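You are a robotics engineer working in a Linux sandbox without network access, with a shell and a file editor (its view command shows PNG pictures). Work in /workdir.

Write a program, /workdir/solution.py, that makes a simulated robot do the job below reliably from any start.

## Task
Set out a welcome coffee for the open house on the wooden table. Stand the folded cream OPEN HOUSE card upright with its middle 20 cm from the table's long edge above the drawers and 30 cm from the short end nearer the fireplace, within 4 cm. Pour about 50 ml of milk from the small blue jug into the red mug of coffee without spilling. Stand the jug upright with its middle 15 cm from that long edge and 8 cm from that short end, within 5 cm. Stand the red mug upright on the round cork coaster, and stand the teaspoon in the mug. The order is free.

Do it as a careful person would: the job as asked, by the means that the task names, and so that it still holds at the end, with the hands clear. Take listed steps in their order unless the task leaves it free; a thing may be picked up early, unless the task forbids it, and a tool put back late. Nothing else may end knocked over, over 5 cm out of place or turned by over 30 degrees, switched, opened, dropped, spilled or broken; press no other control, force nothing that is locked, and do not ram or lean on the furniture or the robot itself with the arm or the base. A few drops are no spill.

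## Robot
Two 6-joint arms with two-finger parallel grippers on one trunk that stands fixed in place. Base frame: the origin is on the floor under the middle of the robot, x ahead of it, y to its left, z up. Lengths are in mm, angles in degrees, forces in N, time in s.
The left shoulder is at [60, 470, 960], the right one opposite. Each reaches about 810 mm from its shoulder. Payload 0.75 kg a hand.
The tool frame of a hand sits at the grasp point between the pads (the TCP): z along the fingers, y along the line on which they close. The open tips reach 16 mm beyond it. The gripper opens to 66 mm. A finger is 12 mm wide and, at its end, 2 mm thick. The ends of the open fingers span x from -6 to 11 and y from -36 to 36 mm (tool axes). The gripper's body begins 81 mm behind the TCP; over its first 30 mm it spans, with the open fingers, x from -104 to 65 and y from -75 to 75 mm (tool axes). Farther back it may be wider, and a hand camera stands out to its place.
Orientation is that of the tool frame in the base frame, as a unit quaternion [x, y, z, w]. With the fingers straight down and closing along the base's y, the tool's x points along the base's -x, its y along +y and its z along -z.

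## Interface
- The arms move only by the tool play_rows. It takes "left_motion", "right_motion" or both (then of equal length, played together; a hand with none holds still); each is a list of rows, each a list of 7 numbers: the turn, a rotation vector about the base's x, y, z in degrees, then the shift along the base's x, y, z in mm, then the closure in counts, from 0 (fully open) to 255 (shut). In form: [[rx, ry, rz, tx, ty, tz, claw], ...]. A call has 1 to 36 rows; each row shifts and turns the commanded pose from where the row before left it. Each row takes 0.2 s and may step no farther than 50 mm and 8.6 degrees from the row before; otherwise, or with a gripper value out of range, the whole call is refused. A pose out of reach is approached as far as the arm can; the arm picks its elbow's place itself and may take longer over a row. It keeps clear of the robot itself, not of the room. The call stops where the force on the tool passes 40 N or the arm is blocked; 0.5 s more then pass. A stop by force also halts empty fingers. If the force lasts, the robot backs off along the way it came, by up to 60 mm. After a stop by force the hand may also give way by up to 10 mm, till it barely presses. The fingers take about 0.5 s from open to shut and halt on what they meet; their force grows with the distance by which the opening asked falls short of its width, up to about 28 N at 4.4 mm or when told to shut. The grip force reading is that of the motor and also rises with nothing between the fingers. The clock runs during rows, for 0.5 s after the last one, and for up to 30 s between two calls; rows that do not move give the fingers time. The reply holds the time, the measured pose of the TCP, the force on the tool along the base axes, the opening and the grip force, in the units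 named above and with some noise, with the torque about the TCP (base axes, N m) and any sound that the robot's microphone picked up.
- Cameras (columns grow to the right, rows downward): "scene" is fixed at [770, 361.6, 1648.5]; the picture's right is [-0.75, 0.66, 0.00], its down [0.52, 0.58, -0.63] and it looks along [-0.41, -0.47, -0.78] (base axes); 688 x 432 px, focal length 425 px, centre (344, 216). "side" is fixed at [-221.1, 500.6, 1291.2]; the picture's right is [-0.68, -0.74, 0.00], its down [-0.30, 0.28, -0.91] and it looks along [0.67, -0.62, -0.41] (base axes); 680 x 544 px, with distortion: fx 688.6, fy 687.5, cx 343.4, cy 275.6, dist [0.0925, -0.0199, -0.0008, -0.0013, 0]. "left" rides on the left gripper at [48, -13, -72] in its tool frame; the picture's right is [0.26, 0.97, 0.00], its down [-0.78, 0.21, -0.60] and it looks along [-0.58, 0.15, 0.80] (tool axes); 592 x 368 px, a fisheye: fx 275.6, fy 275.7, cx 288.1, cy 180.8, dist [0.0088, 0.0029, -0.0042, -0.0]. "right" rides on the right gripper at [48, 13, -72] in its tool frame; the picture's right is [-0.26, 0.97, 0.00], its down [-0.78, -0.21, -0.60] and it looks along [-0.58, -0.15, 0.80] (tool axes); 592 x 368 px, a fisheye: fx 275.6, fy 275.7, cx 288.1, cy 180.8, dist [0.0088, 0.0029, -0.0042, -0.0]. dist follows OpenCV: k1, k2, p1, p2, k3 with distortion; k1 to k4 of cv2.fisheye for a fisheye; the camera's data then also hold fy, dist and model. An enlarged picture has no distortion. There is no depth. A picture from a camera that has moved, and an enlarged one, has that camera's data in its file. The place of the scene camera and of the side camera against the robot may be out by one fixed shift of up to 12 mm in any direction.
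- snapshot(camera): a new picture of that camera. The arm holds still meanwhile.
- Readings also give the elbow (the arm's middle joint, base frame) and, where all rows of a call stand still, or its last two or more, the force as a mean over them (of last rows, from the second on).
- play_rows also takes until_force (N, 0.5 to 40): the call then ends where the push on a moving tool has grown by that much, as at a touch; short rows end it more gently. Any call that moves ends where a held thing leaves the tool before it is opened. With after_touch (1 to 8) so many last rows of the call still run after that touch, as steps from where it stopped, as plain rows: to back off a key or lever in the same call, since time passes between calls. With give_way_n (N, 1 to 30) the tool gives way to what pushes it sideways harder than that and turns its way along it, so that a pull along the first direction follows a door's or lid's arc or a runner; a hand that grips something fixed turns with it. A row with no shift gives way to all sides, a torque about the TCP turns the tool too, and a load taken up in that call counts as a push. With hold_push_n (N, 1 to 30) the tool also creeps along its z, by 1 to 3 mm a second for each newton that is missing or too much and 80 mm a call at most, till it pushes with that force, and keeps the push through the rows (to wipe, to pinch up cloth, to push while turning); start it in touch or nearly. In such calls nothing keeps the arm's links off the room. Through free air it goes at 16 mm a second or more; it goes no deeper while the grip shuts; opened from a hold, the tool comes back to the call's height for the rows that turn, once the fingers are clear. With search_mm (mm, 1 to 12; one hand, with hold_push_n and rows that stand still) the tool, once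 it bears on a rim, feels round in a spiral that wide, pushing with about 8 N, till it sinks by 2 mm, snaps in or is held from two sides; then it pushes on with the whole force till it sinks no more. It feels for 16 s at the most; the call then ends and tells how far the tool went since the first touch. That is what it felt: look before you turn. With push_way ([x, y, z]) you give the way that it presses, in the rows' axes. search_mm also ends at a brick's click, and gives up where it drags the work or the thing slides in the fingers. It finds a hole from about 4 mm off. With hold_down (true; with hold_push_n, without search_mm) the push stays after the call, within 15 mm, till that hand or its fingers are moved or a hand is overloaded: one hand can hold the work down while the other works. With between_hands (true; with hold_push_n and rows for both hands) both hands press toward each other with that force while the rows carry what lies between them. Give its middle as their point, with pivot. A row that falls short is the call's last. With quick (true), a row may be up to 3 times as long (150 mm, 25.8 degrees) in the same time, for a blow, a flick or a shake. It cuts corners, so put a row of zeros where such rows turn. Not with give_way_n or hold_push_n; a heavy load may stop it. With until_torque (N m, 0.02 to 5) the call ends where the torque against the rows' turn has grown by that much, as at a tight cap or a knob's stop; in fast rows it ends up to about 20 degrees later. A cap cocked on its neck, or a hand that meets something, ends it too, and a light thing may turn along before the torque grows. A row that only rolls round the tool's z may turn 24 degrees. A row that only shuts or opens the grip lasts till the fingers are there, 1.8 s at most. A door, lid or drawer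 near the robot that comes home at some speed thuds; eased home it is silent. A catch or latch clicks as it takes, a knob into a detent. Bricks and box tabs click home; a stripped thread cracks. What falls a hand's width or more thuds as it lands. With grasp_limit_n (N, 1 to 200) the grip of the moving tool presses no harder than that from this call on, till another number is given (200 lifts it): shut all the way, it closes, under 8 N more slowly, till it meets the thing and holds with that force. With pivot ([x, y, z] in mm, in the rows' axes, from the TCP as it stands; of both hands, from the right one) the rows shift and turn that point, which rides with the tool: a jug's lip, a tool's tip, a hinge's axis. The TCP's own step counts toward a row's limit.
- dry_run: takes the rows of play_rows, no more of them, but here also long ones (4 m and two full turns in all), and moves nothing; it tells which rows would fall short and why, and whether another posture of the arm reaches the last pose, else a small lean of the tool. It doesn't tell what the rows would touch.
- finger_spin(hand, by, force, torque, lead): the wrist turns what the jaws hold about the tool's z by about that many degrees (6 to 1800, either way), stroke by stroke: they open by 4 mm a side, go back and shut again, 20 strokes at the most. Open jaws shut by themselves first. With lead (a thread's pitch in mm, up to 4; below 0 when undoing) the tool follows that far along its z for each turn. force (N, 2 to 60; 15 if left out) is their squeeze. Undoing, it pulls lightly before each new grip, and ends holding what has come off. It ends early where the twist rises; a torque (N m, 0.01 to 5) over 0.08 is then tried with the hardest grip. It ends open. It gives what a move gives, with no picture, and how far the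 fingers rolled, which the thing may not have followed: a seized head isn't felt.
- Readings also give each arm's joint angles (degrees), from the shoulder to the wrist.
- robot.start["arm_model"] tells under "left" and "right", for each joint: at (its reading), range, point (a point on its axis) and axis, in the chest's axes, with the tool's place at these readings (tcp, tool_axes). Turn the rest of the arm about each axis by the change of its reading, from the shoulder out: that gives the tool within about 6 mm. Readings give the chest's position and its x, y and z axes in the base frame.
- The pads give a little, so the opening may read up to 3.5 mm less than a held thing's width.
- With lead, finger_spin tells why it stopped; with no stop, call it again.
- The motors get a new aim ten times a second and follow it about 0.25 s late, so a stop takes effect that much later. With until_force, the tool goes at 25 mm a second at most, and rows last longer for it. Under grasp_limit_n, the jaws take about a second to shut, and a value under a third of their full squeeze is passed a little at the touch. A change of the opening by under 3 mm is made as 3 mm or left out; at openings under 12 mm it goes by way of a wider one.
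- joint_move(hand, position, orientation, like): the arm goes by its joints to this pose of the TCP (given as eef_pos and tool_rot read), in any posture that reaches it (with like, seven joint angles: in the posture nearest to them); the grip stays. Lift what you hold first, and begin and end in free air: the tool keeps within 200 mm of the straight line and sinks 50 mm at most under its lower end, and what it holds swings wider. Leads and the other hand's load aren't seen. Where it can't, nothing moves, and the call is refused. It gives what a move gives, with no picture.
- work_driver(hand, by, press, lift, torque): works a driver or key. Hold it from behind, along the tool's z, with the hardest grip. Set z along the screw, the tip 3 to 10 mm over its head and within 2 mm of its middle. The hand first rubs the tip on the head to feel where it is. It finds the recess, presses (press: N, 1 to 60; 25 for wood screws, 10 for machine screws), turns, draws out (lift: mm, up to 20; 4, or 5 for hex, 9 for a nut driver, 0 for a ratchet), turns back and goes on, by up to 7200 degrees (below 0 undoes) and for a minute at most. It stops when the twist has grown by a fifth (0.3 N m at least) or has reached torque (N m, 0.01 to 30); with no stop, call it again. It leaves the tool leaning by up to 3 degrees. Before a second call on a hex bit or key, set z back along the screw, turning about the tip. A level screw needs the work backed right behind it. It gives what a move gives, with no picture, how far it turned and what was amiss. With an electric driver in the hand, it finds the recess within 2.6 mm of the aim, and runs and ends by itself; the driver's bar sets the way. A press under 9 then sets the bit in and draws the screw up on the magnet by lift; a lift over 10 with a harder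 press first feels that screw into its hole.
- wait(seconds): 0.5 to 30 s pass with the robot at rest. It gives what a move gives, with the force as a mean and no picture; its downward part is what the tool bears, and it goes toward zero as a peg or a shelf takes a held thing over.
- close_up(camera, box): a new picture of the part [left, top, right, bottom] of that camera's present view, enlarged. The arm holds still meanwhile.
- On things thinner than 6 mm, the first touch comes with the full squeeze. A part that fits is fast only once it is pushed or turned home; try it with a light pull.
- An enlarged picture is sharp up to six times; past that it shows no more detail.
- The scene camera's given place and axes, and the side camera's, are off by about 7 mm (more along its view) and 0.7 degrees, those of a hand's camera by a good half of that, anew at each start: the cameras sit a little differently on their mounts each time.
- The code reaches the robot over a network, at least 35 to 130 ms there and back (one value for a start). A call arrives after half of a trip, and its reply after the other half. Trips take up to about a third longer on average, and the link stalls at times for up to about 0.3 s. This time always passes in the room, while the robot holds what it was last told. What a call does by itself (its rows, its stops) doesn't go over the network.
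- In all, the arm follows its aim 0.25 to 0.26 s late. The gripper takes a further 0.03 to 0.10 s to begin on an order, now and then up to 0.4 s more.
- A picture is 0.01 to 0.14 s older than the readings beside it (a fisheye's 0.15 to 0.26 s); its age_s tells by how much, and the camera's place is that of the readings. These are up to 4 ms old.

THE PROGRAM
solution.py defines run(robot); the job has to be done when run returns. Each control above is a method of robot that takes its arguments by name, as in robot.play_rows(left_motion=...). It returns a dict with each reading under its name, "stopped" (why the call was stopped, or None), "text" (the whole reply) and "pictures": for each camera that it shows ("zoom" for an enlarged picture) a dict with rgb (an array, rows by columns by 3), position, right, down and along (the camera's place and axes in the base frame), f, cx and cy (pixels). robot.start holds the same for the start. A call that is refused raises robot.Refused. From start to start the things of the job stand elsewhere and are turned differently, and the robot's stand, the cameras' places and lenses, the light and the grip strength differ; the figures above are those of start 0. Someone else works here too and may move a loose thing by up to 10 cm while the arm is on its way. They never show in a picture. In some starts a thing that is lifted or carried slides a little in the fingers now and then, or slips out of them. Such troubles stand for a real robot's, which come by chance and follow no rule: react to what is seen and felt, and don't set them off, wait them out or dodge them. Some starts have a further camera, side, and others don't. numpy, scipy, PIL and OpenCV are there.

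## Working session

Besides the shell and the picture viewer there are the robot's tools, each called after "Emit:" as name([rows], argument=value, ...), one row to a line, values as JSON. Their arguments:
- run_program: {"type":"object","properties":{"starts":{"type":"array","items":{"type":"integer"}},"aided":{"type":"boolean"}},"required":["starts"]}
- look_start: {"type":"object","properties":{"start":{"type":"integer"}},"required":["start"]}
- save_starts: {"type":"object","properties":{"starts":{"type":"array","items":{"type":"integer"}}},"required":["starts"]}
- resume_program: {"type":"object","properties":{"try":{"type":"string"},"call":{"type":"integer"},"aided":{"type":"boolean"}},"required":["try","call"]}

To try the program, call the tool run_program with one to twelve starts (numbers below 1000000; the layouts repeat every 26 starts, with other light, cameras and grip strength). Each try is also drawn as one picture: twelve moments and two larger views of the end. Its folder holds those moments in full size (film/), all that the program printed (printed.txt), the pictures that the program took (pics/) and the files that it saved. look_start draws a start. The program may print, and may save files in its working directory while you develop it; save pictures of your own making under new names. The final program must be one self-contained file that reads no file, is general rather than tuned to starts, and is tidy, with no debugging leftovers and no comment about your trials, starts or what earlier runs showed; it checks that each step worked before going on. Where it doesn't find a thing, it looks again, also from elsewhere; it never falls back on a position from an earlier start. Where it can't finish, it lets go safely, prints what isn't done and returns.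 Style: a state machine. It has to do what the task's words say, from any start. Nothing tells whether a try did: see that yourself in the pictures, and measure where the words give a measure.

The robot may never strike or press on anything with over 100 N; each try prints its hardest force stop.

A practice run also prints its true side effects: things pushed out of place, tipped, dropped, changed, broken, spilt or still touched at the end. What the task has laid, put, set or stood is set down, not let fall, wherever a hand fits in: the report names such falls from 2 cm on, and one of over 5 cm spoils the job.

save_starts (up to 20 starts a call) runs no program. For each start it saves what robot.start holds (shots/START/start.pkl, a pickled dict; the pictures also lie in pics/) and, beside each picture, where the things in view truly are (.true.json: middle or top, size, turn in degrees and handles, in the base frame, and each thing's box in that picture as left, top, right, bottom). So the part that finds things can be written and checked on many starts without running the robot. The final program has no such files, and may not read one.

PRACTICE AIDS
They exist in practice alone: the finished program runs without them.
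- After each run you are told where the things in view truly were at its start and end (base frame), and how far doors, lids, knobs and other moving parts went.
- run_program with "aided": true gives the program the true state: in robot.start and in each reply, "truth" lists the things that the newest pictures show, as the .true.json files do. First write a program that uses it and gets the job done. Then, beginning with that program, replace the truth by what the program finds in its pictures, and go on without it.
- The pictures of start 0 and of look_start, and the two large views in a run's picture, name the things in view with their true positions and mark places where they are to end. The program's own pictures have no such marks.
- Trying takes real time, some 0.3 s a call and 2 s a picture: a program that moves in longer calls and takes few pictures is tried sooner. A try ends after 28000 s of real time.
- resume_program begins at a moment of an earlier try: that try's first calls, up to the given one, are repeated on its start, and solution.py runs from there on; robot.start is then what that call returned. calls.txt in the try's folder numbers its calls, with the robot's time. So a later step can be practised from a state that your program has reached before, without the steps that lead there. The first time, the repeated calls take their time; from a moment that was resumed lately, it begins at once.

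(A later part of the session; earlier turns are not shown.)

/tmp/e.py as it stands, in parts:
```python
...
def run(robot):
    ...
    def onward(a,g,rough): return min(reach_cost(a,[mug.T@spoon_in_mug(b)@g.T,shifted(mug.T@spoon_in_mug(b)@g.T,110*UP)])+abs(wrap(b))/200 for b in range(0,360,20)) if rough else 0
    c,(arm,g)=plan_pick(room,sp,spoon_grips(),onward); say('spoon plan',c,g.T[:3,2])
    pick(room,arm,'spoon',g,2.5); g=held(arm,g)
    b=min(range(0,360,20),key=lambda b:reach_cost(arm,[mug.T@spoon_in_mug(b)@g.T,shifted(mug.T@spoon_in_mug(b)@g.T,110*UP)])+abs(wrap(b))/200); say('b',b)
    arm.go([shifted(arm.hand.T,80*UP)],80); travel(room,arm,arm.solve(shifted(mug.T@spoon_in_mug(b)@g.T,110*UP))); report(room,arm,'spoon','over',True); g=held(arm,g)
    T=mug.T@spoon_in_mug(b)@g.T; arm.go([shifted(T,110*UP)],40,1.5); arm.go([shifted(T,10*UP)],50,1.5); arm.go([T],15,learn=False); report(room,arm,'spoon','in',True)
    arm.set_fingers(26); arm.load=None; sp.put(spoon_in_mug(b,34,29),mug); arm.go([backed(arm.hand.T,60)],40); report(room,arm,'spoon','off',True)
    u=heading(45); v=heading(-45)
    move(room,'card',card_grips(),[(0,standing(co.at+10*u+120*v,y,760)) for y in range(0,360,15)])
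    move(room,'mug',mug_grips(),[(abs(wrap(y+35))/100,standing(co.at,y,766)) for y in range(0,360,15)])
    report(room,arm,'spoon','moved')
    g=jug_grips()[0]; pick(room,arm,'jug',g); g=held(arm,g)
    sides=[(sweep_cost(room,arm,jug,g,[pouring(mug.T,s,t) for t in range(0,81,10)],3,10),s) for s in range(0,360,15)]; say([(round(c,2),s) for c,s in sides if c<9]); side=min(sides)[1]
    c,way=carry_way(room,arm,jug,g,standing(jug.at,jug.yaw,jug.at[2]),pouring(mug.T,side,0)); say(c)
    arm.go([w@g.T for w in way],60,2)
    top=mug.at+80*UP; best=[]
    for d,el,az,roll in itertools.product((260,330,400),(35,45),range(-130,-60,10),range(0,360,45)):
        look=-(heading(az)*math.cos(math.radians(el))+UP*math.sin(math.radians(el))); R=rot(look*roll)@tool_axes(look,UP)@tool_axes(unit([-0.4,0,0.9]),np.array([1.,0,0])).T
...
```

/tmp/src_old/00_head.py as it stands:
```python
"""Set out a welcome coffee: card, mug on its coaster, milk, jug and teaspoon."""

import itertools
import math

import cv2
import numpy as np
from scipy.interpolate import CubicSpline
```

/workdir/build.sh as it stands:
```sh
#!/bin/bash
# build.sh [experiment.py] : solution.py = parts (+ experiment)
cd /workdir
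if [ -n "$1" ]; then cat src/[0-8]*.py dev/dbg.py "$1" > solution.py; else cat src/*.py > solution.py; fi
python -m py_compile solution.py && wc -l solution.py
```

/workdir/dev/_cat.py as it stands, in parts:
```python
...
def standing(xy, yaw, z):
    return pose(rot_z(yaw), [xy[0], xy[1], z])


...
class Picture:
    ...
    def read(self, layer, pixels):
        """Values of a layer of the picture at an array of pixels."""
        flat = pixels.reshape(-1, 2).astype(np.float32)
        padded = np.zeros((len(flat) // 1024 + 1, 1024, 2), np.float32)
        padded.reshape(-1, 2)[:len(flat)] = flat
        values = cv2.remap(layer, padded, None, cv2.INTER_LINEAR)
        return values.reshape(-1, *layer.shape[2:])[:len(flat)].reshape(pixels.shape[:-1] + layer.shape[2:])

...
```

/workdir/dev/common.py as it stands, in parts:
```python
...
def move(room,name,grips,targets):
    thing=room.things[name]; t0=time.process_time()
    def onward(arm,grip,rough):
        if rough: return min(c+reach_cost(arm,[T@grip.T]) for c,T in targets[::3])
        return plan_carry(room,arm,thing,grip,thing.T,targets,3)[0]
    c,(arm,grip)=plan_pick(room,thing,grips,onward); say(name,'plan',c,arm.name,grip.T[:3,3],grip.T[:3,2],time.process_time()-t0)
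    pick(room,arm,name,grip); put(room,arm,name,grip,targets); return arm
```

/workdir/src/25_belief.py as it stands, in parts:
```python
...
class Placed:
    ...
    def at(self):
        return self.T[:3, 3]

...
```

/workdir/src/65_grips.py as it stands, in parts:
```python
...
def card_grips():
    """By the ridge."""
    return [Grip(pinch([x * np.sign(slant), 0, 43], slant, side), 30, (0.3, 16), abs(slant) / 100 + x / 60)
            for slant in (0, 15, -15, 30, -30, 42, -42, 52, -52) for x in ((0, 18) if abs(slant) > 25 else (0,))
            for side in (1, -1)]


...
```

```bash
cd /workdir; cat runs/010_start5/log.txt | sed 's/slack.*//' | cut -c1-330
```

```text
left mount True [-0.  -0.1 -0.3  3.4  1.5 -2. ]  jug(-0.4 -4.2  0.2) mug(-0.9 -4.6 -0.0) coa(-1.7 -4.4  0.0) car(-1.7 -3.3 -0.1) spo(-0.3 -4.6 -0.0) [-1.3 -0.3 -0.1  5.1  0.1 -1.1]
spoon plan 1.6056451642293876 [-0.2  0.  -1. ]
   open w 25.8 est lean 0.0 z 759.9 true (0, [760.0, 774.0], [431.0, 304.0, 767.0], 135.0) grip  
   off [-0.1 -0.  -0.1 -0.3  0.   1.6] q [ 28.   41.7  82.8  -3.3  65.  -14.9]
   shut w 8.1 est lean 1.0 z 759.9 true (0, [760.0, 774.0], [432.0, 304.0, 767.0], 135.0) grip [-0.6 -0.7 -0.4 -0.8  0.3 -0.8] 
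   up w 8.1 est lean 1.4 z 780.3 true (0, [780.0, 794.0], [431.0, 304.0, 787.0], 135.0) grip [ 0.9 -0.5 -0.1 -0.5  0.2 -1.9] 
b 20
   over w 8.1 est lean 64.3 z 893.5 true (64, [873.0, 1005.0], [389.0, 80.0, 939.0], 151.0) grip [ 0.3 -0.6  0.4 -1.   0.6 -1.2] 
   in w 8.1 est lean 63.9 z 783.1 true (64, [763.0, 894.0], [387.0, 84.0, 829.0], 155.0) grip [ 0.3 -0.5  0.1 -1.   0.5 -1.1] 
   off w 26.0 est lean 57.3 z 780.4 true (59, [762.0, 890.0], [391.0, 82.0, 826.0], 155.0) grip  
```

```bash
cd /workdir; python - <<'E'
s=open('dev/e6.py').read()
s=s.replace("    move(room,'card',card_grips(),[(0,standing(co.at+10*u+120*v,y,760)) for y in range(0,360,15)])\n","    if th['card'].at[1]>0: move(room,'card',card_grips(),[(0,standing(co.at+10*u+120*v,y,760)) for y in range(0,360,15)])\n")
open('dev/e6.py','w').write(s)
E
cat dev/common.py dev/e6.py > /tmp/e.py; ./build.sh /tmp/e.py
```

```text
1516 solution.py
```

Emit:
run_program(starts=[2], aided=true)

```text
start 2: the program crashed; ended at 142 s after 100 calls; force stops 0; side effects: none; picture: runs/011_start2/film.png
truly, at the start (base frame, mm): open house sign middle [468.0, 35.0, 788.0], turned 46.0 degrees; milk jug middle [345.0, 232.0, 810.0], turned 45.0 degrees; mug middle [401.0, 114.0, 807.0], turned 52.0 degrees; coaster top [488.0, 233.0, 766.0], turned 45.0 degrees; teaspoon middle [467.0, 339.0, 767.0], turned 135.0 degrees; coffee mug top [390.0, 100.0, 767.0], turned 52.0 degrees; coaster middle [488.0, 233.0, 763.0], turned 45.0 degrees
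truly, at the end (base frame, mm): open house sign middle [468.0, 35.0, 788.0], turned 46.0 degrees; milk jug middle [345.0, 232.0, 810.0], turned 45.0 degrees; mug middle [401.0, 114.0, 807.0], turned 52.0 degrees; coaster top [488.0, 233.0, 766.0], turned 45.0 degrees; teaspoon middle [404.0, 121.0, 832.0], turned -148.0 degrees; coffee mug top [390.0, 100.0, 767.0], turned 52.0 degrees; coaster middle [488.0, 233.0, 763.0], turned 45.0 degrees; visitor card middle [735.0, 184.0, 760.0], its own corners [[664.0, 202.0, 760.0], [753.0, 112.0, 760.0], [807.0, 166.0, 760.0], [717.0, 255.0, 760.0]], 100% lying open; left table drawer middle [708.0, 71.0, 654.0], slid to 0.0 (shut 0.0, open 330.0); sign-in sheet middle [639.0, 413.0, 763.0], its own corners [[464.0, 391.0, 763.0], [616.0, 238.0, 764.0], [814.0, 435.0, 764.0], [661.0, 588.0, 764.0]], 100% lying open
truly, parts that move: clipboard clip turns from -6 (shut) to 28 (open) degrees: -4.5 at the start, -4.5 to -4.5 on the way, -4.5 at the end; left table drawer slides from 0 (shut) to 330 (open) mm: 0 at the start, 0 to 0 on the way, 0 at the end; red zero key slides from 0 (shut) to 6 (open) mm: -0 at the start, -0 to -0 on the way, -0 at the end; tens wheel turns from -10 (shut) to 334 (open) degrees: -0 at the start, -0 to -0 on the way, -0 at the end; count key slides from 0 (shut) to 6 (open) mm: -0 at the start, -0 to -0 on the way, -0 at the end
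Traceback (most recent call last):
  File "solution.py", line 1492, in run
    if th['card'].at[1]>0: move(room,'card',card_grips(),[(0,standing(co.at+10*u+120*v,y,760)) for y in range(0,360,15)])
                           ~~~~^^^^^^^^^^^^^^^^^^^^^^^^^^^^^^^^^^^^^^^^^^^^^^^^^^^^^^^^^^^^^^^^^^^^^^^^^^^^^^^^^^^^^^^^^^
  File "solution.py", line 1479, in move
    c,(arm,grip)=plan_pick(room,thing,grips,onward); say(name,'plan',c,arm.name,grip.T[:3,3],grip.T[:3,2],time.process_time()-t0)
      ^^^^^^^^^^
TypeError: cannot unpack non-iterable NoneType object
```

```bash
cd /workdir; cat runs/011_start2/log.txt | sed 's/slack.*//' | cut -c1-330
```

```text
left mount True [-0.  -0.3  0.3  1.7  2.8  0.6]  jug( 0.2  1.8 -0.1) mug(-0.5  2.0 -0.8) coa(-0.4  0.8 -0.0) car(-0.8  1.4  0.0) spo( 0.2  0.9  0.2) [ 0.2 -0.1 -0.1 -1.   0.4  1.3]
spoon plan 1.3510740578595857 [-0.3  0.  -0.9]
   open w 26.6 est lean 0.0 z 760.0 true (0, [760.0, 774.0], [467.0, 339.0, 767.0], 135.0) grip  
   off [ 0.7 -0.  -0.7  0.2  1.6  0.1] q [ 23.4  50.2  67.8  -7.9  80.9 160.6]
   shut w 7.9 est lean 0.2 z 760.2 true (4, [759.0, 776.0], [470.0, 340.0, 767.0], 135.0) grip [ 0.7 -0.3  0.5  1.  -3.3 -2.2] 
   up w 7.9 est lean 0.6 z 780.0 true (3, [778.0, 796.0], [470.0, 340.0, 787.0], 135.0) grip [-0.5 -0.9  0.3  0.2 -2.1 -1.7] 
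b 0
   over w 7.9 est lean 62.4 z 890.7 true (74, [864.0, 1002.0], [402.0, 114.0, 933.0], -134.0) grip [-3.1 -1.8 -2.7 -2.1  5.1 -4. ] 
   in w 7.9 est lean 64.4 z 787.8 true (73, [763.0, 903.0], [402.0, 120.0, 833.0], -149.0) grip [-2.7 -2.  -2.9 -1.8  6.  -2.4] 
   off w 25.9 est lean 59.4 z 784.4 true (71, [763.0, 902.0], [404.0, 121.0, 832.0], -148.0) grip  
```

```bash
cd /workdir; wc -l src/*.py dev/*.py; cat build.sh
```

```text
    11 src/00_head.py
   114 src/10_geometry.py
    10 src/15_dims.py
   207 src/20_shapes.py
    85 src/25_belief.py
   289 src/30_vision.py
   130 src/40_arm.py
   139 src/45_motion.py
   136 src/50_room.py
   192 src/60_plan.py
    53 src/65_grips.py
  1222 dev/_cat.py
    92 dev/base.py
    82 dev/common.py
     8 dev/data.py
    32 dev/dbg.py
    16 dev/e1.py
    30 dev/e2.py
    11 dev/e3.py
    24 dev/e4.py
     8 dev/e5.py
    36 dev/e6.py
    50 dev/exp_common.py
    47 dev/fing.py
    61 dev/fit0.py
    25 dev/herr.py
    30 dev/herr2.py
    10 dev/lay.py
    31 dev/lib.py
    13 dev/mont.py
    12 dev/plot.py
    53 dev/shape.py
    61 dev/shape2.py
    10 dev/summ.py
    14 dev/t1.py
    11 dev/t2.py
    25 dev/t3.py
    15 dev/t4.py
  3395 total
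#!/bin/bash
# build.sh [experiment.py] : solution.py = parts (+ experiment)
cd /workdir
if [ -n "$1" ]; then cat src/[0-8]*.py dev/dbg.py "$1" > solution.py; else cat src/*.py > solution.py; fi
python -m py_compile solution.py && wc -l solution.py
```

```bash
cd /workdir; cat src/00_head.py src/10_geometry.py src/15_dims.py src/20_shapes.py src/25_belief.py
```

```text
"""Set out a welcome coffee: card, mug on its coaster, milk, jug and teaspoon."""

import collections
import itertools
import math

import cv2
import numpy as np
from scipy.interpolate import CubicSpline
from scipy.linalg import block_diag

# ----------------------------------------------------------------------------
# Geometry. Millimetres and degrees; a pose is a 4 x 4 matrix.
# ----------------------------------------------------------------------------

UP = np.array([0.0, 0.0, 1.0])


def unit(v):
    v = np.asarray(v, float)
    return v / np.maximum(np.linalg.norm(v, axis=-1, keepdims=True), 1e-9)


def length(v):
    return float(np.linalg.norm(v))


def rot(vector):
    return cv2.Rodrigues(np.radians(np.asarray(vector, float)))[0]


def rot_x(angle):
    c, s = math.cos(math.radians(angle)), math.sin(math.radians(angle))
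    return np.array([[1, 0, 0], [0, c, -s], [0, s, c]])


def rot_y(angle):
    c, s = math.cos(math.radians(angle)), math.sin(math.radians(angle))
    return np.array([[c, 0, s], [0, 1, 0], [-s, 0, c]])


def rot_z(angle):
    c, s = math.cos(math.radians(angle)), math.sin(math.radians(angle))
    return np.array([[c, -s, 0], [s, c, 0], [0, 0, 1]])


def rotvec(R):
    return np.degrees(cv2.Rodrigues(np.ascontiguousarray(R, dtype=float))[0].ravel())


def pose(R=None, p=(0, 0, 0)):
    T = np.eye(4)
    if R is not None:
        T[:3, :3] = R
    T[:3, 3] = p
    return T


def inv(T):
    return pose(T[:3, :3].T, -T[:3, :3].T @ T[:3, 3])


def apply(T, points):
    return np.asarray(points, float) @ T[:3, :3].T + T[:3, 3]


def shifted(T, by):
    return pose(T[:3, :3], T[:3, 3] + by)


def twisted(T, twist):
    """The pose turned about its own origin by twist[:3], then shifted by twist[3:]."""
    return pose(rot(twist[:3]) @ T[:3, :3], T[:3, 3] + twist[3:])


def twist_between(A, B):
    return np.r_[rotvec(B[:3, :3] @ A[:3, :3].T), B[:3, 3] - A[:3, 3]]


def blend(A, B, share):
    return twisted(A, share * twist_between(A, B))


def heading(angle):
    return rot_z(angle)[:, 0]


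def bearing(v):
    return math.degrees(math.atan2(v[1], v[0]))


def wrap(angle):
    return (angle + 180) % 360 - 180


def lean(T):
    """How far the z axis of a pose is from upright."""
    return math.degrees(math.acos(np.clip(T[2, 2], -1, 1)))


def standing(xy, yaw, z):
    return pose(rot_z(yaw), [xy[0], xy[1], z])


def tool_axes(z, x_hint):
    z = unit(z)
    x = unit(x_hint - z * (z @ x_hint))
    return np.column_stack([x, np.cross(z, x), z])


def polyline(points, spacing):
    """Evenly spread points along a polyline."""
    points = np.asarray(points, float)
    run = np.r_[0, np.cumsum(np.linalg.norm(np.diff(points, axis=0), axis=1))]
    at = np.linspace(0, run[-1], max(2, int(run[-1] / spacing) + 1))
    return np.stack([np.interp(at, run, c) for c in points.T], -1)


def square_grid(radius, step):
    """Level offsets that fill a square."""
    ticks = np.arange(-round(radius / step), round(radius / step) + 1) * step
    x, y = np.meshgrid(ticks, ticks)
    return np.stack([x.ravel(), y.ravel(), 0.0 * x.ravel()], -1)


JUG_PROFILE = [(0.0, 23.0), (0.3, 26.1), (1.5, 27.5), (10.0, 30.5), (20.0, 33.9), (30.0, 36.7), (38.0, 37.5), (46.0, 36.4), (56.0, 34.2), (66.0, 31.9), (76.0, 30.0), (84.0, 29.7), (92.0, 30.2), (98.5, 31.1), (99.7, 30.9), (100.0, 29.0)]
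JSP = [8.52, 81.77, 0.34]
JUG_HANDLE = [(33.0, 29.8), (50.4, 33.0), (60.5, 42.9), (69.3, 56.6), (68.9, 74.4), (53.3, 87.0), (30.0, 83.0)]
JUG_TUBE = [4.3, 6.6]
MUG_PROFILE = [(0.0, 32.0), (0.5, 34.8), (2.0, 37.0), (5.0, 38.0), (20.0, 38.3), (50.0, 38.9), (93.0, 39.6), (94.6, 39.5), (95.0, 37.0)]
MUG_HANDLE = [(37.3, 21.4), (54.6, 24.4), (65.4, 39.0), (70.8, 52.0), (69.0, 67.2), (57.1, 79.9), (38.0, 76.2)]
MUG_TUBE = [4.6, 7.3]
MUG_RIM = 38.5
SPOON_STATIONS = [(-22.0, 1.3, 11.1), (-19.0, 7.2, 11.2), (-11.7, 11.4, 11.1), (-1.6, 14.2, 10.7), (8.5, 14.0, 10.7), (16.7, 10.2, 11.7), (22.6, 2.9, 13.0), (35.3, 1.8, 13.6), (60.1, 2.9, 9.2), (84.8, 4.0, 4.2), (109.7, 4.6, 1.9), (115.7, 4.1, 2.7), (117.6, 1.6, 3.1)]
FINGER_SECTIONS = [(16, -1.7, 8.1, -0.3, 1.4), (-14, -11.9, 14.5, 2.4, 13), (-45, -22, 22, 3, 24), (-81, -16, 18, 3, 25)]
# ----------------------------------------------------------------------------
# Colours and shapes of the things. A shape has its origin on the table.
# ----------------------------------------------------------------------------

TABLE_Z = 760.0


def tint(rgb, kind):
    """How much colours look like a material, from 0 to 1."""
    r, g, b = rgb[..., 0] + 10, rgb[..., 1] + 10, rgb[..., 2] + 10
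    if kind == "blue":
        like = ((b - r) / (b + r) + 0.12) / 0.55
    elif kind == "red":
        like = ((r - g - np.abs(g - b)) / (r + g) - 0.07) / 0.3
    elif kind == "white":
        like = np.log(np.minimum(np.minimum(r, g), b) / 65) / 1.2
    elif kind == "dark":
        like = np.log(135 / np.maximum(np.maximum(r, g), b)) / 0.8
    else:
        warm, yellow = np.log(r / g), np.log(g / b)
        lit = np.clip((g - 35) / 45, 0, 1)
        if kind == "cork":
            like = np.clip((yellow - warm + 0.04) / 0.17, 0, 1) * np.clip((yellow - 0.1) / 0.15, 0, 1) * lit
        elif kind == "cream":
            off = 1.5 * np.maximum(warm - 0.09, 0) + 2 * np.maximum(-warm - 0.04, 0)
            like = (np.minimum(yellow - warm, 0.12) - off + 0.2) / 0.3 * lit
        else:
            like = (0.5 - warm - yellow) / 0.4
    return np.clip(like, 0, 1)


class Skin:
    """A smooth surface, given as a grid of points that closes round its second axis."""

    def __init__(self, grid, kind):
        self.kind = kind
        self.points = grid
        self.normals = unit(np.cross(np.roll(grid, -1, 1) - np.roll(grid, 1, 1), np.gradient(grid, axis=0)))

    def outline(self, eye):
        p, n = self.points, self.normals
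        facing = (n * (p - eye)).sum(-1)
        found = []
        for a, b in (((p, n, facing), [np.roll(x, -1, 1) for x in (p, n, facing)]),
                     ([x[:-1] for x in (p, n, facing)], [x[1:] for x in (p, n, facing)])):
            at = a[2] * b[2] < 0
            w = (a[2][at] / (a[2][at] - b[2][at]))[:, None]
            found.append([a[k][at] * (1 - w) + b[k][at] * w for k in (0, 1)])
        return np.vstack([f[0] for f in found]), unit(np.vstack([f[1] for f in found]))


class Edge:
    """The border of a flat patch of colour that is seen from the side `face`, or from both."""

    def __init__(self, corners, kind, face=None, spacing=4.0):
        self.kind, self.face = kind, face
        loop = np.vstack([corners, corners[:1]]).astype(float)
        line = polyline(loop, spacing)
        self.points = (line[1:] + line[:-1]) / 2
        self.along = unit(np.diff(line, axis=0))
        self.normal = unit(np.cross(loop[:-1], loop[1:]).sum(0))

    def outline(self, eye):
        view = eye - self.points
        side = np.sign(view @ self.normal)
        keep = np.ones(len(view), bool) if self.face is None else view @ self.face > 0
        return self.points[keep], unit(np.cross(self.along, view) * side[:, None])[keep]


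def circle(radius, z, count=72):
    a = np.linspace(0, 2 * np.pi, count, endpoint=False)
    return np.stack([radius * np.cos(a), radius * np.sin(a), z + 0 * a], -1)


def lathe(profile, bulge=None):
    profile = np.asarray(profile, float)
    rings = np.vstack([polyline(profile[k:k + 2], 3.0)[:-1] for k in range(len(profile) - 1)] + [profile[-1:]])
    a = np.linspace(-np.pi, np.pi, 72, endpoint=False)[None]
    z = rings[:, :1] + 0 * a
    r = rings[:, 1:] + (bulge(z, a) if bulge else 0)
    return np.stack([r * np.cos(a), r * np.sin(a), z], -1)


def level_gap(across, up):
    """Signed distance from a body, given how far outside it a point is sideways and in height."""
    return np.hypot(np.maximum(across, 0), np.maximum(up, 0)) + np.minimum(np.maximum(across, up), 0)


class Vessel:
    """A round body with a ring handle toward its x axis."""

    turns, turn_step, blob_error, extent = 360, 8, 44, 56.0

    def __init__(self, kind, profile, handle, thick, wide, bulge=None, rim=None):
        self.kind, self.profile = kind, np.array(profile, float)
        self.height, self.radius = self.profile.max(0)
        self.middle = np.array([0, 0, self.height / 2])
        curve = CubicSpline(np.linspace(0, 1, len(handle)), handle)
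        t, a = np.linspace(0, 1, 27), np.linspace(0, 2 * np.pi, 16, endpoint=False)[None]
        x, z = curve(t).T[:, :, None]
        dx, dz = unit(curve(t, 1)).T[:, :, None]
        tube = np.stack([x + thick * dz * np.cos(a), wide * np.sin(a) + 0 * x, z - thick * dx * np.cos(a)], -1)
        self.handle, self.tube = np.hstack([x, 0 * x, z])[::2], (thick + wide) / 2
        self.body = [Skin(lathe(profile, bulge), kind)]
        if rim:
            self.body.append(Edge(circle(rim, self.height), "white", UP, 3.0))
        self.parts = self.body + [Skin(tube, kind)]
        self.cloud = np.vstack([self.body[0].points[1::4, ::6].reshape(-1, 3), self.body[0].points[-2, ::6],
                                tube[::3, ::4].reshape(-1, 3)])

    def bulk(self, p):
        across = np.hypot(p[..., 0], p[..., 1]) - np.interp(p[..., 2], *self.profile[1:-1].T)
        return level_gap(across, np.maximum(-p[..., 2], p[..., 2] - self.height))

    def gap(self, p):
        to_handle = np.sqrt(((p[..., None, :] - self.handle) ** 2).sum(-1).min(-1))
        return np.minimum(self.bulk(p), to_handle - self.tube)


class Disc:
    """The coaster."""

    kind, radius, height = "cork", 50.0, 6.0
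    turns, turn_step, blob_error, extent = 0, 1, 20, 50.0
    middle = np.array([0, 0, 6.0])

    def __init__(self):
        self.parts = self.body = [Skin(lathe([(0, 48), (0.5, 50), (5.3, 50), (6, 49)]), "cork")]
        self.cloud = circle(self.radius, self.height, 24)

    def gap(self, p):
        return level_gap(np.hypot(p[..., 0], p[..., 1]) - self.radius, p[..., 2] - self.height)

    bulk = gap


class Tent:
    """The folded card, with its ridge along x."""

    kind, radius, height = "cream", 35.0, 55.0
    turns, turn_step, blob_error, extent = 180, 6, 20, 50.0
    middle = np.array([0, 0, 28.0])
    half_length, half_base = 45.0, 23.0

    def __init__(self):
        x, h = self.half_length, self.height
        sides = [np.array([[-x, y, 0], [x, y, 0], [x, 0, h], [-x, 0, h]]) for y in (self.half_base, -self.half_base)]
        self.parts = self.body = [Edge(s, "cream", np.array([0, h * np.sign(s[0, 1]), self.half_base])) for s in sides]
        self.cloud = np.vstack([part.points[::3] for part in self.parts] + sides)

    def gap(self, p):
        slope = math.atan2(self.half_base, self.height)
        across = np.abs(p[..., 1]) * math.cos(slope) + (p[..., 2] - self.height) * math.sin(slope)
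        up = np.maximum(p[..., 2] - self.height, -p[..., 2])
        return level_gap(np.maximum(across, up), np.abs(p[..., 0]) - self.half_length)

    bulk = gap


class Spoon:
    """The teaspoon, with its origin under the bowl and its handle toward x."""

    kind, radius, height = "steel", 14.0, 14.0
    turns, turn_step, blob_error, extent = 360, 3, 8, 120.0
    middle = np.array([0, 0, 10.0])
    # Along the spoon: x, half width, height of the edge.
    stations = np.array(SPOON_STATIONS)

    def __init__(self):
        self.parts = self.body = [Edge(np.vstack([self.stations * [1, -1, 1], self.stations[::-1]]), "steel", UP)]
        self.cloud = self.parts[0].points[::2]

    def spine(self, x):
        return np.array([x, 0, np.interp(x, self.stations[:, 0], self.stations[:, 2])])

    def gap(self, p):
        x, half, top = self.stations.T
        across = np.abs(p[..., 1]) - np.interp(p[..., 0], x, half)
        along = np.maximum(x[0] - p[..., 0], p[..., 0] - x[-1])
        return level_gap(np.maximum(across, along), p[..., 2] - np.interp(p[..., 0], x, top))

    def bulk(self, p):
        return np.full(p.shape[:-1], 99.0)


class Slab:
    """The plate of the robot's trunk."""

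    middle, half, extent = np.array([-14.0, 0, 800]), np.array([188.0, 604, 37]), 640.0
    cloud = middle + half * np.array(list(itertools.product((1, -1), repeat=3)))

    def gap(self, p):
        beyond = np.abs(p - self.middle) - self.half
        return level_gap(beyond[..., :2].max(-1), beyond[..., 2])

    bulk = gap


def spout(z, angle):
    return JSP[0] * np.clip((z - JSP[1]) / (100 - JSP[1]), 0, 1) * np.exp(-((np.pi - np.abs(angle)) / JSP[2]) ** 2)


JUG = Vessel("blue", JUG_PROFILE, JUG_HANDLE, *JUG_TUBE, bulge=spout)
MUG = Vessel("red", MUG_PROFILE, MUG_HANDLE, *MUG_TUBE, rim=MUG_RIM)
SHAPES = {"jug": JUG, "mug": MUG, "coaster": Disc(), "card": Tent(), "spoon": Spoon()}


# ----------------------------------------------------------------------------
# Estimation. Cameras, joints and things each have six numbers that are fitted together.
# ----------------------------------------------------------------------------

class Placed:
    """A pose under estimation: a guess, relative to a parent if there is one, and its correction."""

    def __init__(self, guess, parent=None):
        self.put(guess, parent)

    def put(self, guess, parent=None):
        self.guess, self.parent, self.value = guess, parent, np.zeros(6)

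    @property
    def local(self):
        return self.guess @ pose(rot(self.value[:3]), self.value[3:])

    @property
    def T(self):
        return self.local if self.parent is None else self.parent.T @ self.local

    @property
    def at(self):
        return self.T[:3, 3]

    def rides_on(self, other):
        return self is other or isinstance(self.parent, Placed) and self.parent.rides_on(other)

    def lever(self):
        """The twist about the base's origin for one unit of each number of the correction."""
        T = self.T
        R = T[:3, :3]
        return np.block([[R, 0 * R], [np.radians(np.cross(T[:3, 3], R.T).T), R]])


class Joints:
    """An arm's joint readings, with the offsets between them and the true angles as the correction."""

    parent = None

    def __init__(self, kinematics):
        self.kinematics, self.read, self.value = kinematics, np.zeros(6), np.zeros(6)

    @property
    def T(self):
        return self.kinematics.tool(self.read + self.value)

    def lever(self):
        return self.kinematics.jacobian(self.read + self.value, np.zeros(3))


class Belief:
    """The joint Gaussian distribution of the corrections."""

    def __init__(self):
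        self.blocks, self.mean, self.cov = [], np.zeros(0), np.zeros((0, 0))

    def dismiss(self, block):
        keep = np.repeat([b is not block for b in self.blocks], 6).astype(bool)
        self.blocks = [b for b in self.blocks if b is not block]
        self.mean, self.cov = self.mean[keep], self.cov[keep][:, keep]

    def admit(self, block, spread):
        """Estimate a block afresh, with these standard deviations about its present value."""
        self.dismiss(block)
        self.blocks.append(block)
        self.mean, self.cov = np.r_[self.mean, block.value], block_diag(self.cov, np.diag(np.square(spread)))

    @property
    def values(self):
        return np.concatenate([b.value for b in self.blocks])

    def assume(self, values):
        for block, value in zip(self.blocks, values.reshape(-1, 6)):
            block.value = value.copy()

    def lever(self, placed):
        L = np.zeros((6, len(self.blocks), 6))
        while placed is not None:
            if placed in self.blocks:
                L[:, self.blocks.index(placed)] = placed.lever()
            placed = placed.parent
        return L.reshape(6, -1)
```

```bash
cd /workdir; cat src/30_vision.py
```

```text
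# ----------------------------------------------------------------------------
# Vision: outlines of the shapes are laid over the pictures and fitted to edges.
# ----------------------------------------------------------------------------

class Thing(Placed):
    def __init__(self, shape, guess, parent=None):
        super().__init__(guess, parent)
        self.shape = shape

    def place(self, T, parent):
        self.put(inv(parent.T) @ T, parent)

    @property
    def yaw(self):
        return bearing(self.T[:3, 0])

    def gap(self, points):
        return self.shape.gap(apply(inv(self.T), points))

    def hides(self, points, eye):
        """Which of the points lie behind this thing."""
        back = inv(self.T)
        p, eye = apply(back, points), apply(back, eye)
        way = unit(eye - p)
        nearest = ((self.shape.middle - p) * way).sum(-1, keepdims=True)
        depth = np.clip(nearest + np.linspace(-1, 1, 15) * self.shape.extent, 4, np.linalg.norm(eye - p, axis=-1)[:, None])
        return self.shape.bulk(p[:, None] + way[:, None] * depth[..., None]).min(1, initial=99) < 0.5

    def outline(self, eye, parts=None):
        """Each part with the points and outward normals of its visible outline."""
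        T = self.T
        local = apply(inv(T), eye)
        for part in parts or self.shape.parts:
            p, n = part.outline(local)
            depth = np.arange(-90, 91, 6.0) if isinstance(part, Skin) else np.arange(6, 91, 6.0)
            ray = (p + 1.5 * n)[:, None] + unit(local - p)[:, None] * depth[:, None]
            keep = self.shape.bulk(ray).min(1) > (0 if isinstance(part, Skin) else -2)
            if keep.any():
                yield part, apply(T, p[keep]), n[keep] @ T[:3, :3].T


def camera_pose(data):
    u, _, v = np.linalg.svd(np.column_stack([data["right"], data["down"], data["along"]]))
    return pose(u @ v, data["position"])


class Picture:
    """A picture, its lens and the estimated place of its camera."""

    def __init__(self, data, camera):
        self.camera = camera
        self.rgb = cv2.GaussianBlur(np.asarray(data["rgb"], np.float32), (0, 0), 0.6)
        self.focal = np.array([data["f"], data.get("fy", data["f"])], float)
        self.centre = np.array([data["cx"], data["cy"]], float)
        self.model, self.dist = data.get("model"), data.get("dist")
        self.free = np.zeros(self.rgb.shape[:2], np.float32)
        self.free[3:-3, 3:-3] = 1
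        if self.model == "fisheye":
            v, u = np.indices(self.free.shape)
            self.free[np.hypot(u - self.centre[0], v - self.centre[1]) > 1.08 * self.focal[0]] = 0
        self.tints = {}
        self.refresh()

    def refresh(self):
        self.T = self.camera.T
        self.eye = self.T[:3, 3]

    def project(self, points):
        q = (np.asarray(points, float) - self.eye) @ self.T[:3, :3]
        if self.model == "fisheye":
            r = np.maximum(np.hypot(q[..., 0], q[..., 1]), 1e-9)
            angle = np.arctan2(r, q[..., 2])
            bent = angle * np.polyval([*self.dist[::-1], 1], np.minimum(angle, 1.3) ** 2)
            xy = q[..., :2] * (bent / r)[..., None]
        else:
            xy = np.clip(q[..., :2] / np.maximum(q[..., 2:], 1e-3), -20, 20)
            if self.model:
                k1, k2, p1, p2, k3 = self.dist
                x, y = xy[..., 0], xy[..., 1]
                r2 = np.minimum(x * x + y * y, 1.0)
                gain = np.polyval([k3, k2, k1, 1], r2)
                xy = np.stack([x * gain + 2 * p1 * x * y + p2 * (r2 + 2 * x * x),
                               y * gain + 2 * p2 * x * y + p1 * (r2 + 2 * y * y)], -1)
        return xy * self.focal + self.centre

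    def pixel_size(self, points):
        return np.linalg.norm(np.asarray(points) - self.eye, axis=-1) / self.focal[0]

    def hide(self, clouds):
        """Leave out what lies behind these convex bodies."""
        for cloud in clouds:
            ahead = cloud[(cloud - self.eye) @ self.T[:3, 2] > 10]
            if len(ahead) > 2:
                hull = cv2.convexHull(np.round(self.project(ahead)).astype(np.int32))
                cv2.fillConvexPoly(self.free, hull, 0)
                cv2.polylines(self.free, [hull], True, 0, 5)

    def read(self, layer, pixels):
        """Values of a layer of the picture at an array of pixels."""
        flat = pixels.reshape(-1, 2).astype(np.float32)
        padded = np.zeros((len(flat) // 1024 + 1, 1024, 2), np.float32)
        padded.reshape(-1, 2)[:len(flat)] = flat
        values = cv2.remap(layer, padded, None, cv2.INTER_LINEAR)
        return values.reshape(-1, *layer.shape[2:])[:len(flat)].reshape(pixels.shape[:-1] + layer.shape[2:])

    def likeness(self, kind, points):
        """The tint at points of the room, and whether they are in view."""
        if kind not in self.tints:
            self.tints[kind] = cv2.GaussianBlur(tint(self.rgb, kind), (0, 0), 0.7)
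        pixels = self.project(points)
        return self.read(self.tints[kind], pixels), self.read(self.free, pixels) > 0.99

    def edges(self, kind, points, normals, reach):
        """How far along its normal, within reach (mm), each outline point meets the edge of its colour."""
        size = self.pixel_size(points)
        step = np.maximum(size / 2, reach / 24)[:, None]
        ticks = np.arange(-32, 33)
        pixels = self.project(points[:, None] + normals[:, None] * (step * ticks)[..., None])
        rgb, free = self.read(self.rgb, pixels), self.read(self.free, pixels) > 0.99
        like = tint(rgb, kind)
        offsets = step * ticks[4:-4]
        limit = np.maximum(reach, 2 * size)[:, None]
        drop = (like[:, :-8] - like[:, 8:]) * (free[:, :-8] & free[:, 8:] & (np.abs(offsets) <= limit))
        rows = np.arange(len(points))
        best = np.argmax(drop * (1 - 0.4 * (offsets / limit) ** 2), axis=1)
        contrast = np.linalg.norm(rgb[:, 2:-6] - rgb[:, 6:-2], axis=-1)
        contrast *= (np.abs(np.arange(57) - best[:, None]) <= 4)
        peak = np.maximum(contrast - 0.65 * contrast.max(1, keepdims=True), 0) + 1e-9
        return (peak * offsets).sum(1) / peak.sum(1), drop[rows, best] > 0.22, free[:, 28] & free[:, 36]


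def agreement(picture, thing, twists, parts=None, slack=2.2):
    """How well the outline parts the thing's colour from the ground, with the thing moved by each of
    many twists about the base's origin."""
    total, count = np.zeros(len(twists)), 0
    for part, p, n in thing.outline(picture.eye, parts):
        share = len(p)
        keep = np.linspace(0, share - 1, min(50, share)).astype(int)
        p, n = p[keep], n[keep] * np.maximum(slack, 1.3 * picture.pixel_size(p[keep]))[:, None]
        moved = p + twists[:, None, 3:]
        if twists[:, :3].any():
            moved = moved + np.cross(np.radians(twists[:, None, :3]), p)
        inside, seen_in = picture.likeness(part.kind, moved - n)
        outside, seen_out = picture.likeness(part.kind, moved + n)
        total += share * ((inside - outside) * (seen_in & seen_out)).mean(1)
        count += share
    return total / max(count, 1)


def slides(radius, step):
    grid = square_grid(radius, step)
    return np.hstack([0 * grid, grid])


def sweep(pictures, shape, start, radius, step=4.0):
    """Slide and turn a shape to where its outline agrees best with the pictures: (score, pose)."""
    tried = slides(radius, step)
    if isinstance(shape, (Vessel, Disc)):
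        scores = sum(agreement(p, Thing(shape, start), tried, shape.body, 0.7 * step) for p in pictures)
        start = twisted(start, tried[scores.argmax()])
        tried = slides(2, 2)
    best = -np.inf, None
    for angle in np.arange(0, shape.turns or 1, shape.turn_step):
        trial = Thing(shape, start @ pose(rot_z(angle)))
        scores = sum(agreement(p, trial, tried) for p in pictures)
        if scores.max() > best[0]:
            best = scores.max(), twisted(trial.T, tried[scores.argmax()])
    return best


def search(pictures, shape, around, radius, tries=4):
    """The likeliest place of a shape on the level through `around`: (score, pose)."""
    step = 4.0
    spots = square_grid(radius, step) + around
    side = math.isqrt(len(spots))
    blobs = np.zeros((side, side), np.float32)
    for picture in pictures:
        like, seen = picture.likeness(shape.kind, spots + shape.middle)
        like = (like * seen).reshape(side, side)
        sigma = 0.55 * shape.radius / step
        blobs += cv2.GaussianBlur(like, (0, 0), sigma) - cv2.GaussianBlur(like, (0, 0), 2.2 * sigma)
    peaks = np.flatnonzero((blobs == cv2.dilate(blobs, np.ones((9, 9)))) & (blobs > 0.03))
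    found = [sweep(pictures, shape, pose(None, spots[k]), shape.blob_error)
             for k in peaks[np.argsort(-blobs.ravel()[peaks])][:tries]]
    return max(found, key=lambda f: f[0], default=(0.0, None))


def align(belief, picture, things, cov):
    """Try places for a camera that is known only roughly (cov: of its twist), and take the one that agrees best."""
    cov = cov + 1e-6 * np.eye(6)
    random = np.random.default_rng(0)
    best, root = np.zeros(6), np.linalg.cholesky(cov)
    picture.refresh()
    for scale, count in ((1.3, 1200), (0.6, 400), (0.3, 300), (0.15, 200)):
        twists = np.vstack([best, best + scale * random.standard_normal((count, 6)) @ root.T])
        scores = sum(agreement(picture, t, -twists, slack=1.5 + 2.5 * scale) for t in things)
        scores -= 0.008 * (np.linalg.solve(root, twists.T) ** 2).sum(0)
        best = twists[scores.argmax()]
    own = picture.camera
    while own not in belief.blocks:
        own = own.parent
    own.value = own.value + np.linalg.solve(own.lever(), best)
    picture.refresh()


def adjust(belief, pictures, things, reaches=(7, 5, 3.5, 2.5, 1.8, 1.5), blockers=()):
    """Fit the belief's values to the edges in the pictures. Returns the covariance after the fit and,
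    by thing, picture and part, the shares of the outline that met an edge and that were in view."""
    prior = np.linalg.inv(belief.cov)
    for reach in reaches:
        shares = [np.zeros((len(pictures), len(thing.shape.parts), 2)) for thing in things]
        found = [(np.zeros((0, len(prior))), *np.zeros((3, 0)))]
        levers = [belief.lever(thing) for thing in things]
        for i, picture in enumerate(pictures):
            picture.refresh()
            own = belief.lever(picture.camera)
            for j, thing in enumerate(things):
                outline = list(thing.outline(picture.eye))
                whole = sum(len(p) for _, p, _ in outline)
                for part, p, n in outline:
                    count = max(len(p), 15)
                    keep = picture.read(picture.free, picture.project(p)) > 0.99
                    for other in blockers:
                        if other is not thing and keep.any():
                            keep[keep] = ~other.hides(p[keep], picture.eye)
                    if not keep.any():
                        continue
                    p, n = p[keep], n[keep]
                    offset, met, seen = picture.edges(part.kind, p, n, reach)
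                    sigma = np.hypot(0.5 * picture.pixel_size(p), 0.35)
                    close = met & seen & (np.abs(offset) < 2.5 * sigma)
                    shares[j][i, thing.shape.parts.index(part)] = close.sum() / count, seen.sum() / count
                    rows = np.hstack([np.radians(np.cross(p, n)), n])[met] @ (levers[j] - own)
                    found.append((rows, offset[met], sigma[met], np.full(met.sum(), min(1.0, 50 / whole))))
        A, want, sigma, weight = map(np.concatenate, zip(*found))
        step = np.zeros(len(prior))
        for scale in (0.8 * reach, 0.5 * reach, 0.3 * reach, 0.25 * reach):
            w = weight / sigma ** 2 / (1 + ((A @ step - want) / np.maximum(scale, 1.3 * sigma)) ** 2) ** 2
            cov = np.linalg.inv(prior + A.T @ (A * w[:, None]))
            step = cov @ (prior @ (belief.mean - belief.values) + A.T @ (w * want))
        belief.assume(belief.values + step)
    for picture in pictures:
        picture.refresh()
    return (cov + cov.T) / 2, shares


def find_corner(pictures, inside, blockers):
    """The corner of the table on the robot's side of the points `inside`, from the edges that the pictures
    agree on at the table's height. Returns (score, pose): x runs from the long edge inward, y outward along
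    the long edge."""
    step, centre = 3.0, np.r_[inside.mean(0)[:2], TABLE_Z]
    grid = square_grid(540, step) + centre
    side = math.isqrt(len(grid))
    maps = []
    for picture in pictures:
        pixels = picture.project(grid)
        seen = (picture.read(picture.free, pixels) > 0.99) & (picture.pixel_size(grid) < 3.5)
        for thing in blockers:
            shadow = apply(thing.T, thing.shape.cloud)
            share = (picture.eye[2] - TABLE_Z) / np.maximum(picture.eye[2] - shadow[:, 2:], 10)
            shadow = (picture.eye + (shadow - picture.eye) * share - grid[0])[:, :2] / step
            seen &= cv2.fillConvexPoly(np.ones((side, side), np.uint8), cv2.convexHull(shadow.astype(np.int32)), 0).ravel() > 0
        colour = np.log(picture.read(picture.rgb, pixels) + 15)
        maps.append(np.column_stack([colour, seen]).astype(np.float32).reshape(side, side, 4))
    best, middle = (0.0, None), (side - 1) / 2
    outward = bearing(centre)
    for yaw in np.arange(outward - 70, outward + 70, 1.5):
        sums = np.zeros((2, 2, side, side), np.float32)
        for flat in maps:
            turned = cv2.warpAffine(flat, cv2.getRotationMatrix2D((middle, middle), yaw, 1), (side, side))
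            for k, run in enumerate(((1, 13), (13, 1))):
                smooth = cv2.blur(turned, run)
                a, b = np.roll(smooth, 1, 1 - k), np.roll(smooth, -1, 1 - k)
                seen = np.minimum(a[..., 3], b[..., 3]) > 0.995
                sums[k] += np.minimum(np.abs(a - b)[..., :3].max(-1) / 0.3, 1) * seen, seen
        edge = sums[:, 0] / (sums[:, 1] + 0.7)
        long_edge = cv2.boxFilter(edge[0], -1, (1, 170), anchor=(0, 169), borderType=cv2.BORDER_CONSTANT)
        short_edge = cv2.boxFilter(edge[1], -1, (110, 1), anchor=(0, 0), borderType=cv2.BORDER_CONSTANT)
        frame = standing(centre, yaw, TABLE_Z)
        local = apply(inv(frame), inside)
        ticks = (np.arange(side) - middle) * step
        room_x, room_y = local[:, 0].min() - ticks[None], ticks[:, None] - local[:, 1].max()
        score = (long_edge + short_edge) * ((room_x > 8) & (room_x < 200) & (room_y > 8) & (room_y < 200))
        row, column = np.unravel_index(score.argmax(), score.shape)
        if score.max() > best[0]:
            best = score.max(), frame @ pose(None, [ticks[column], ticks[row], 0])
    return best
```

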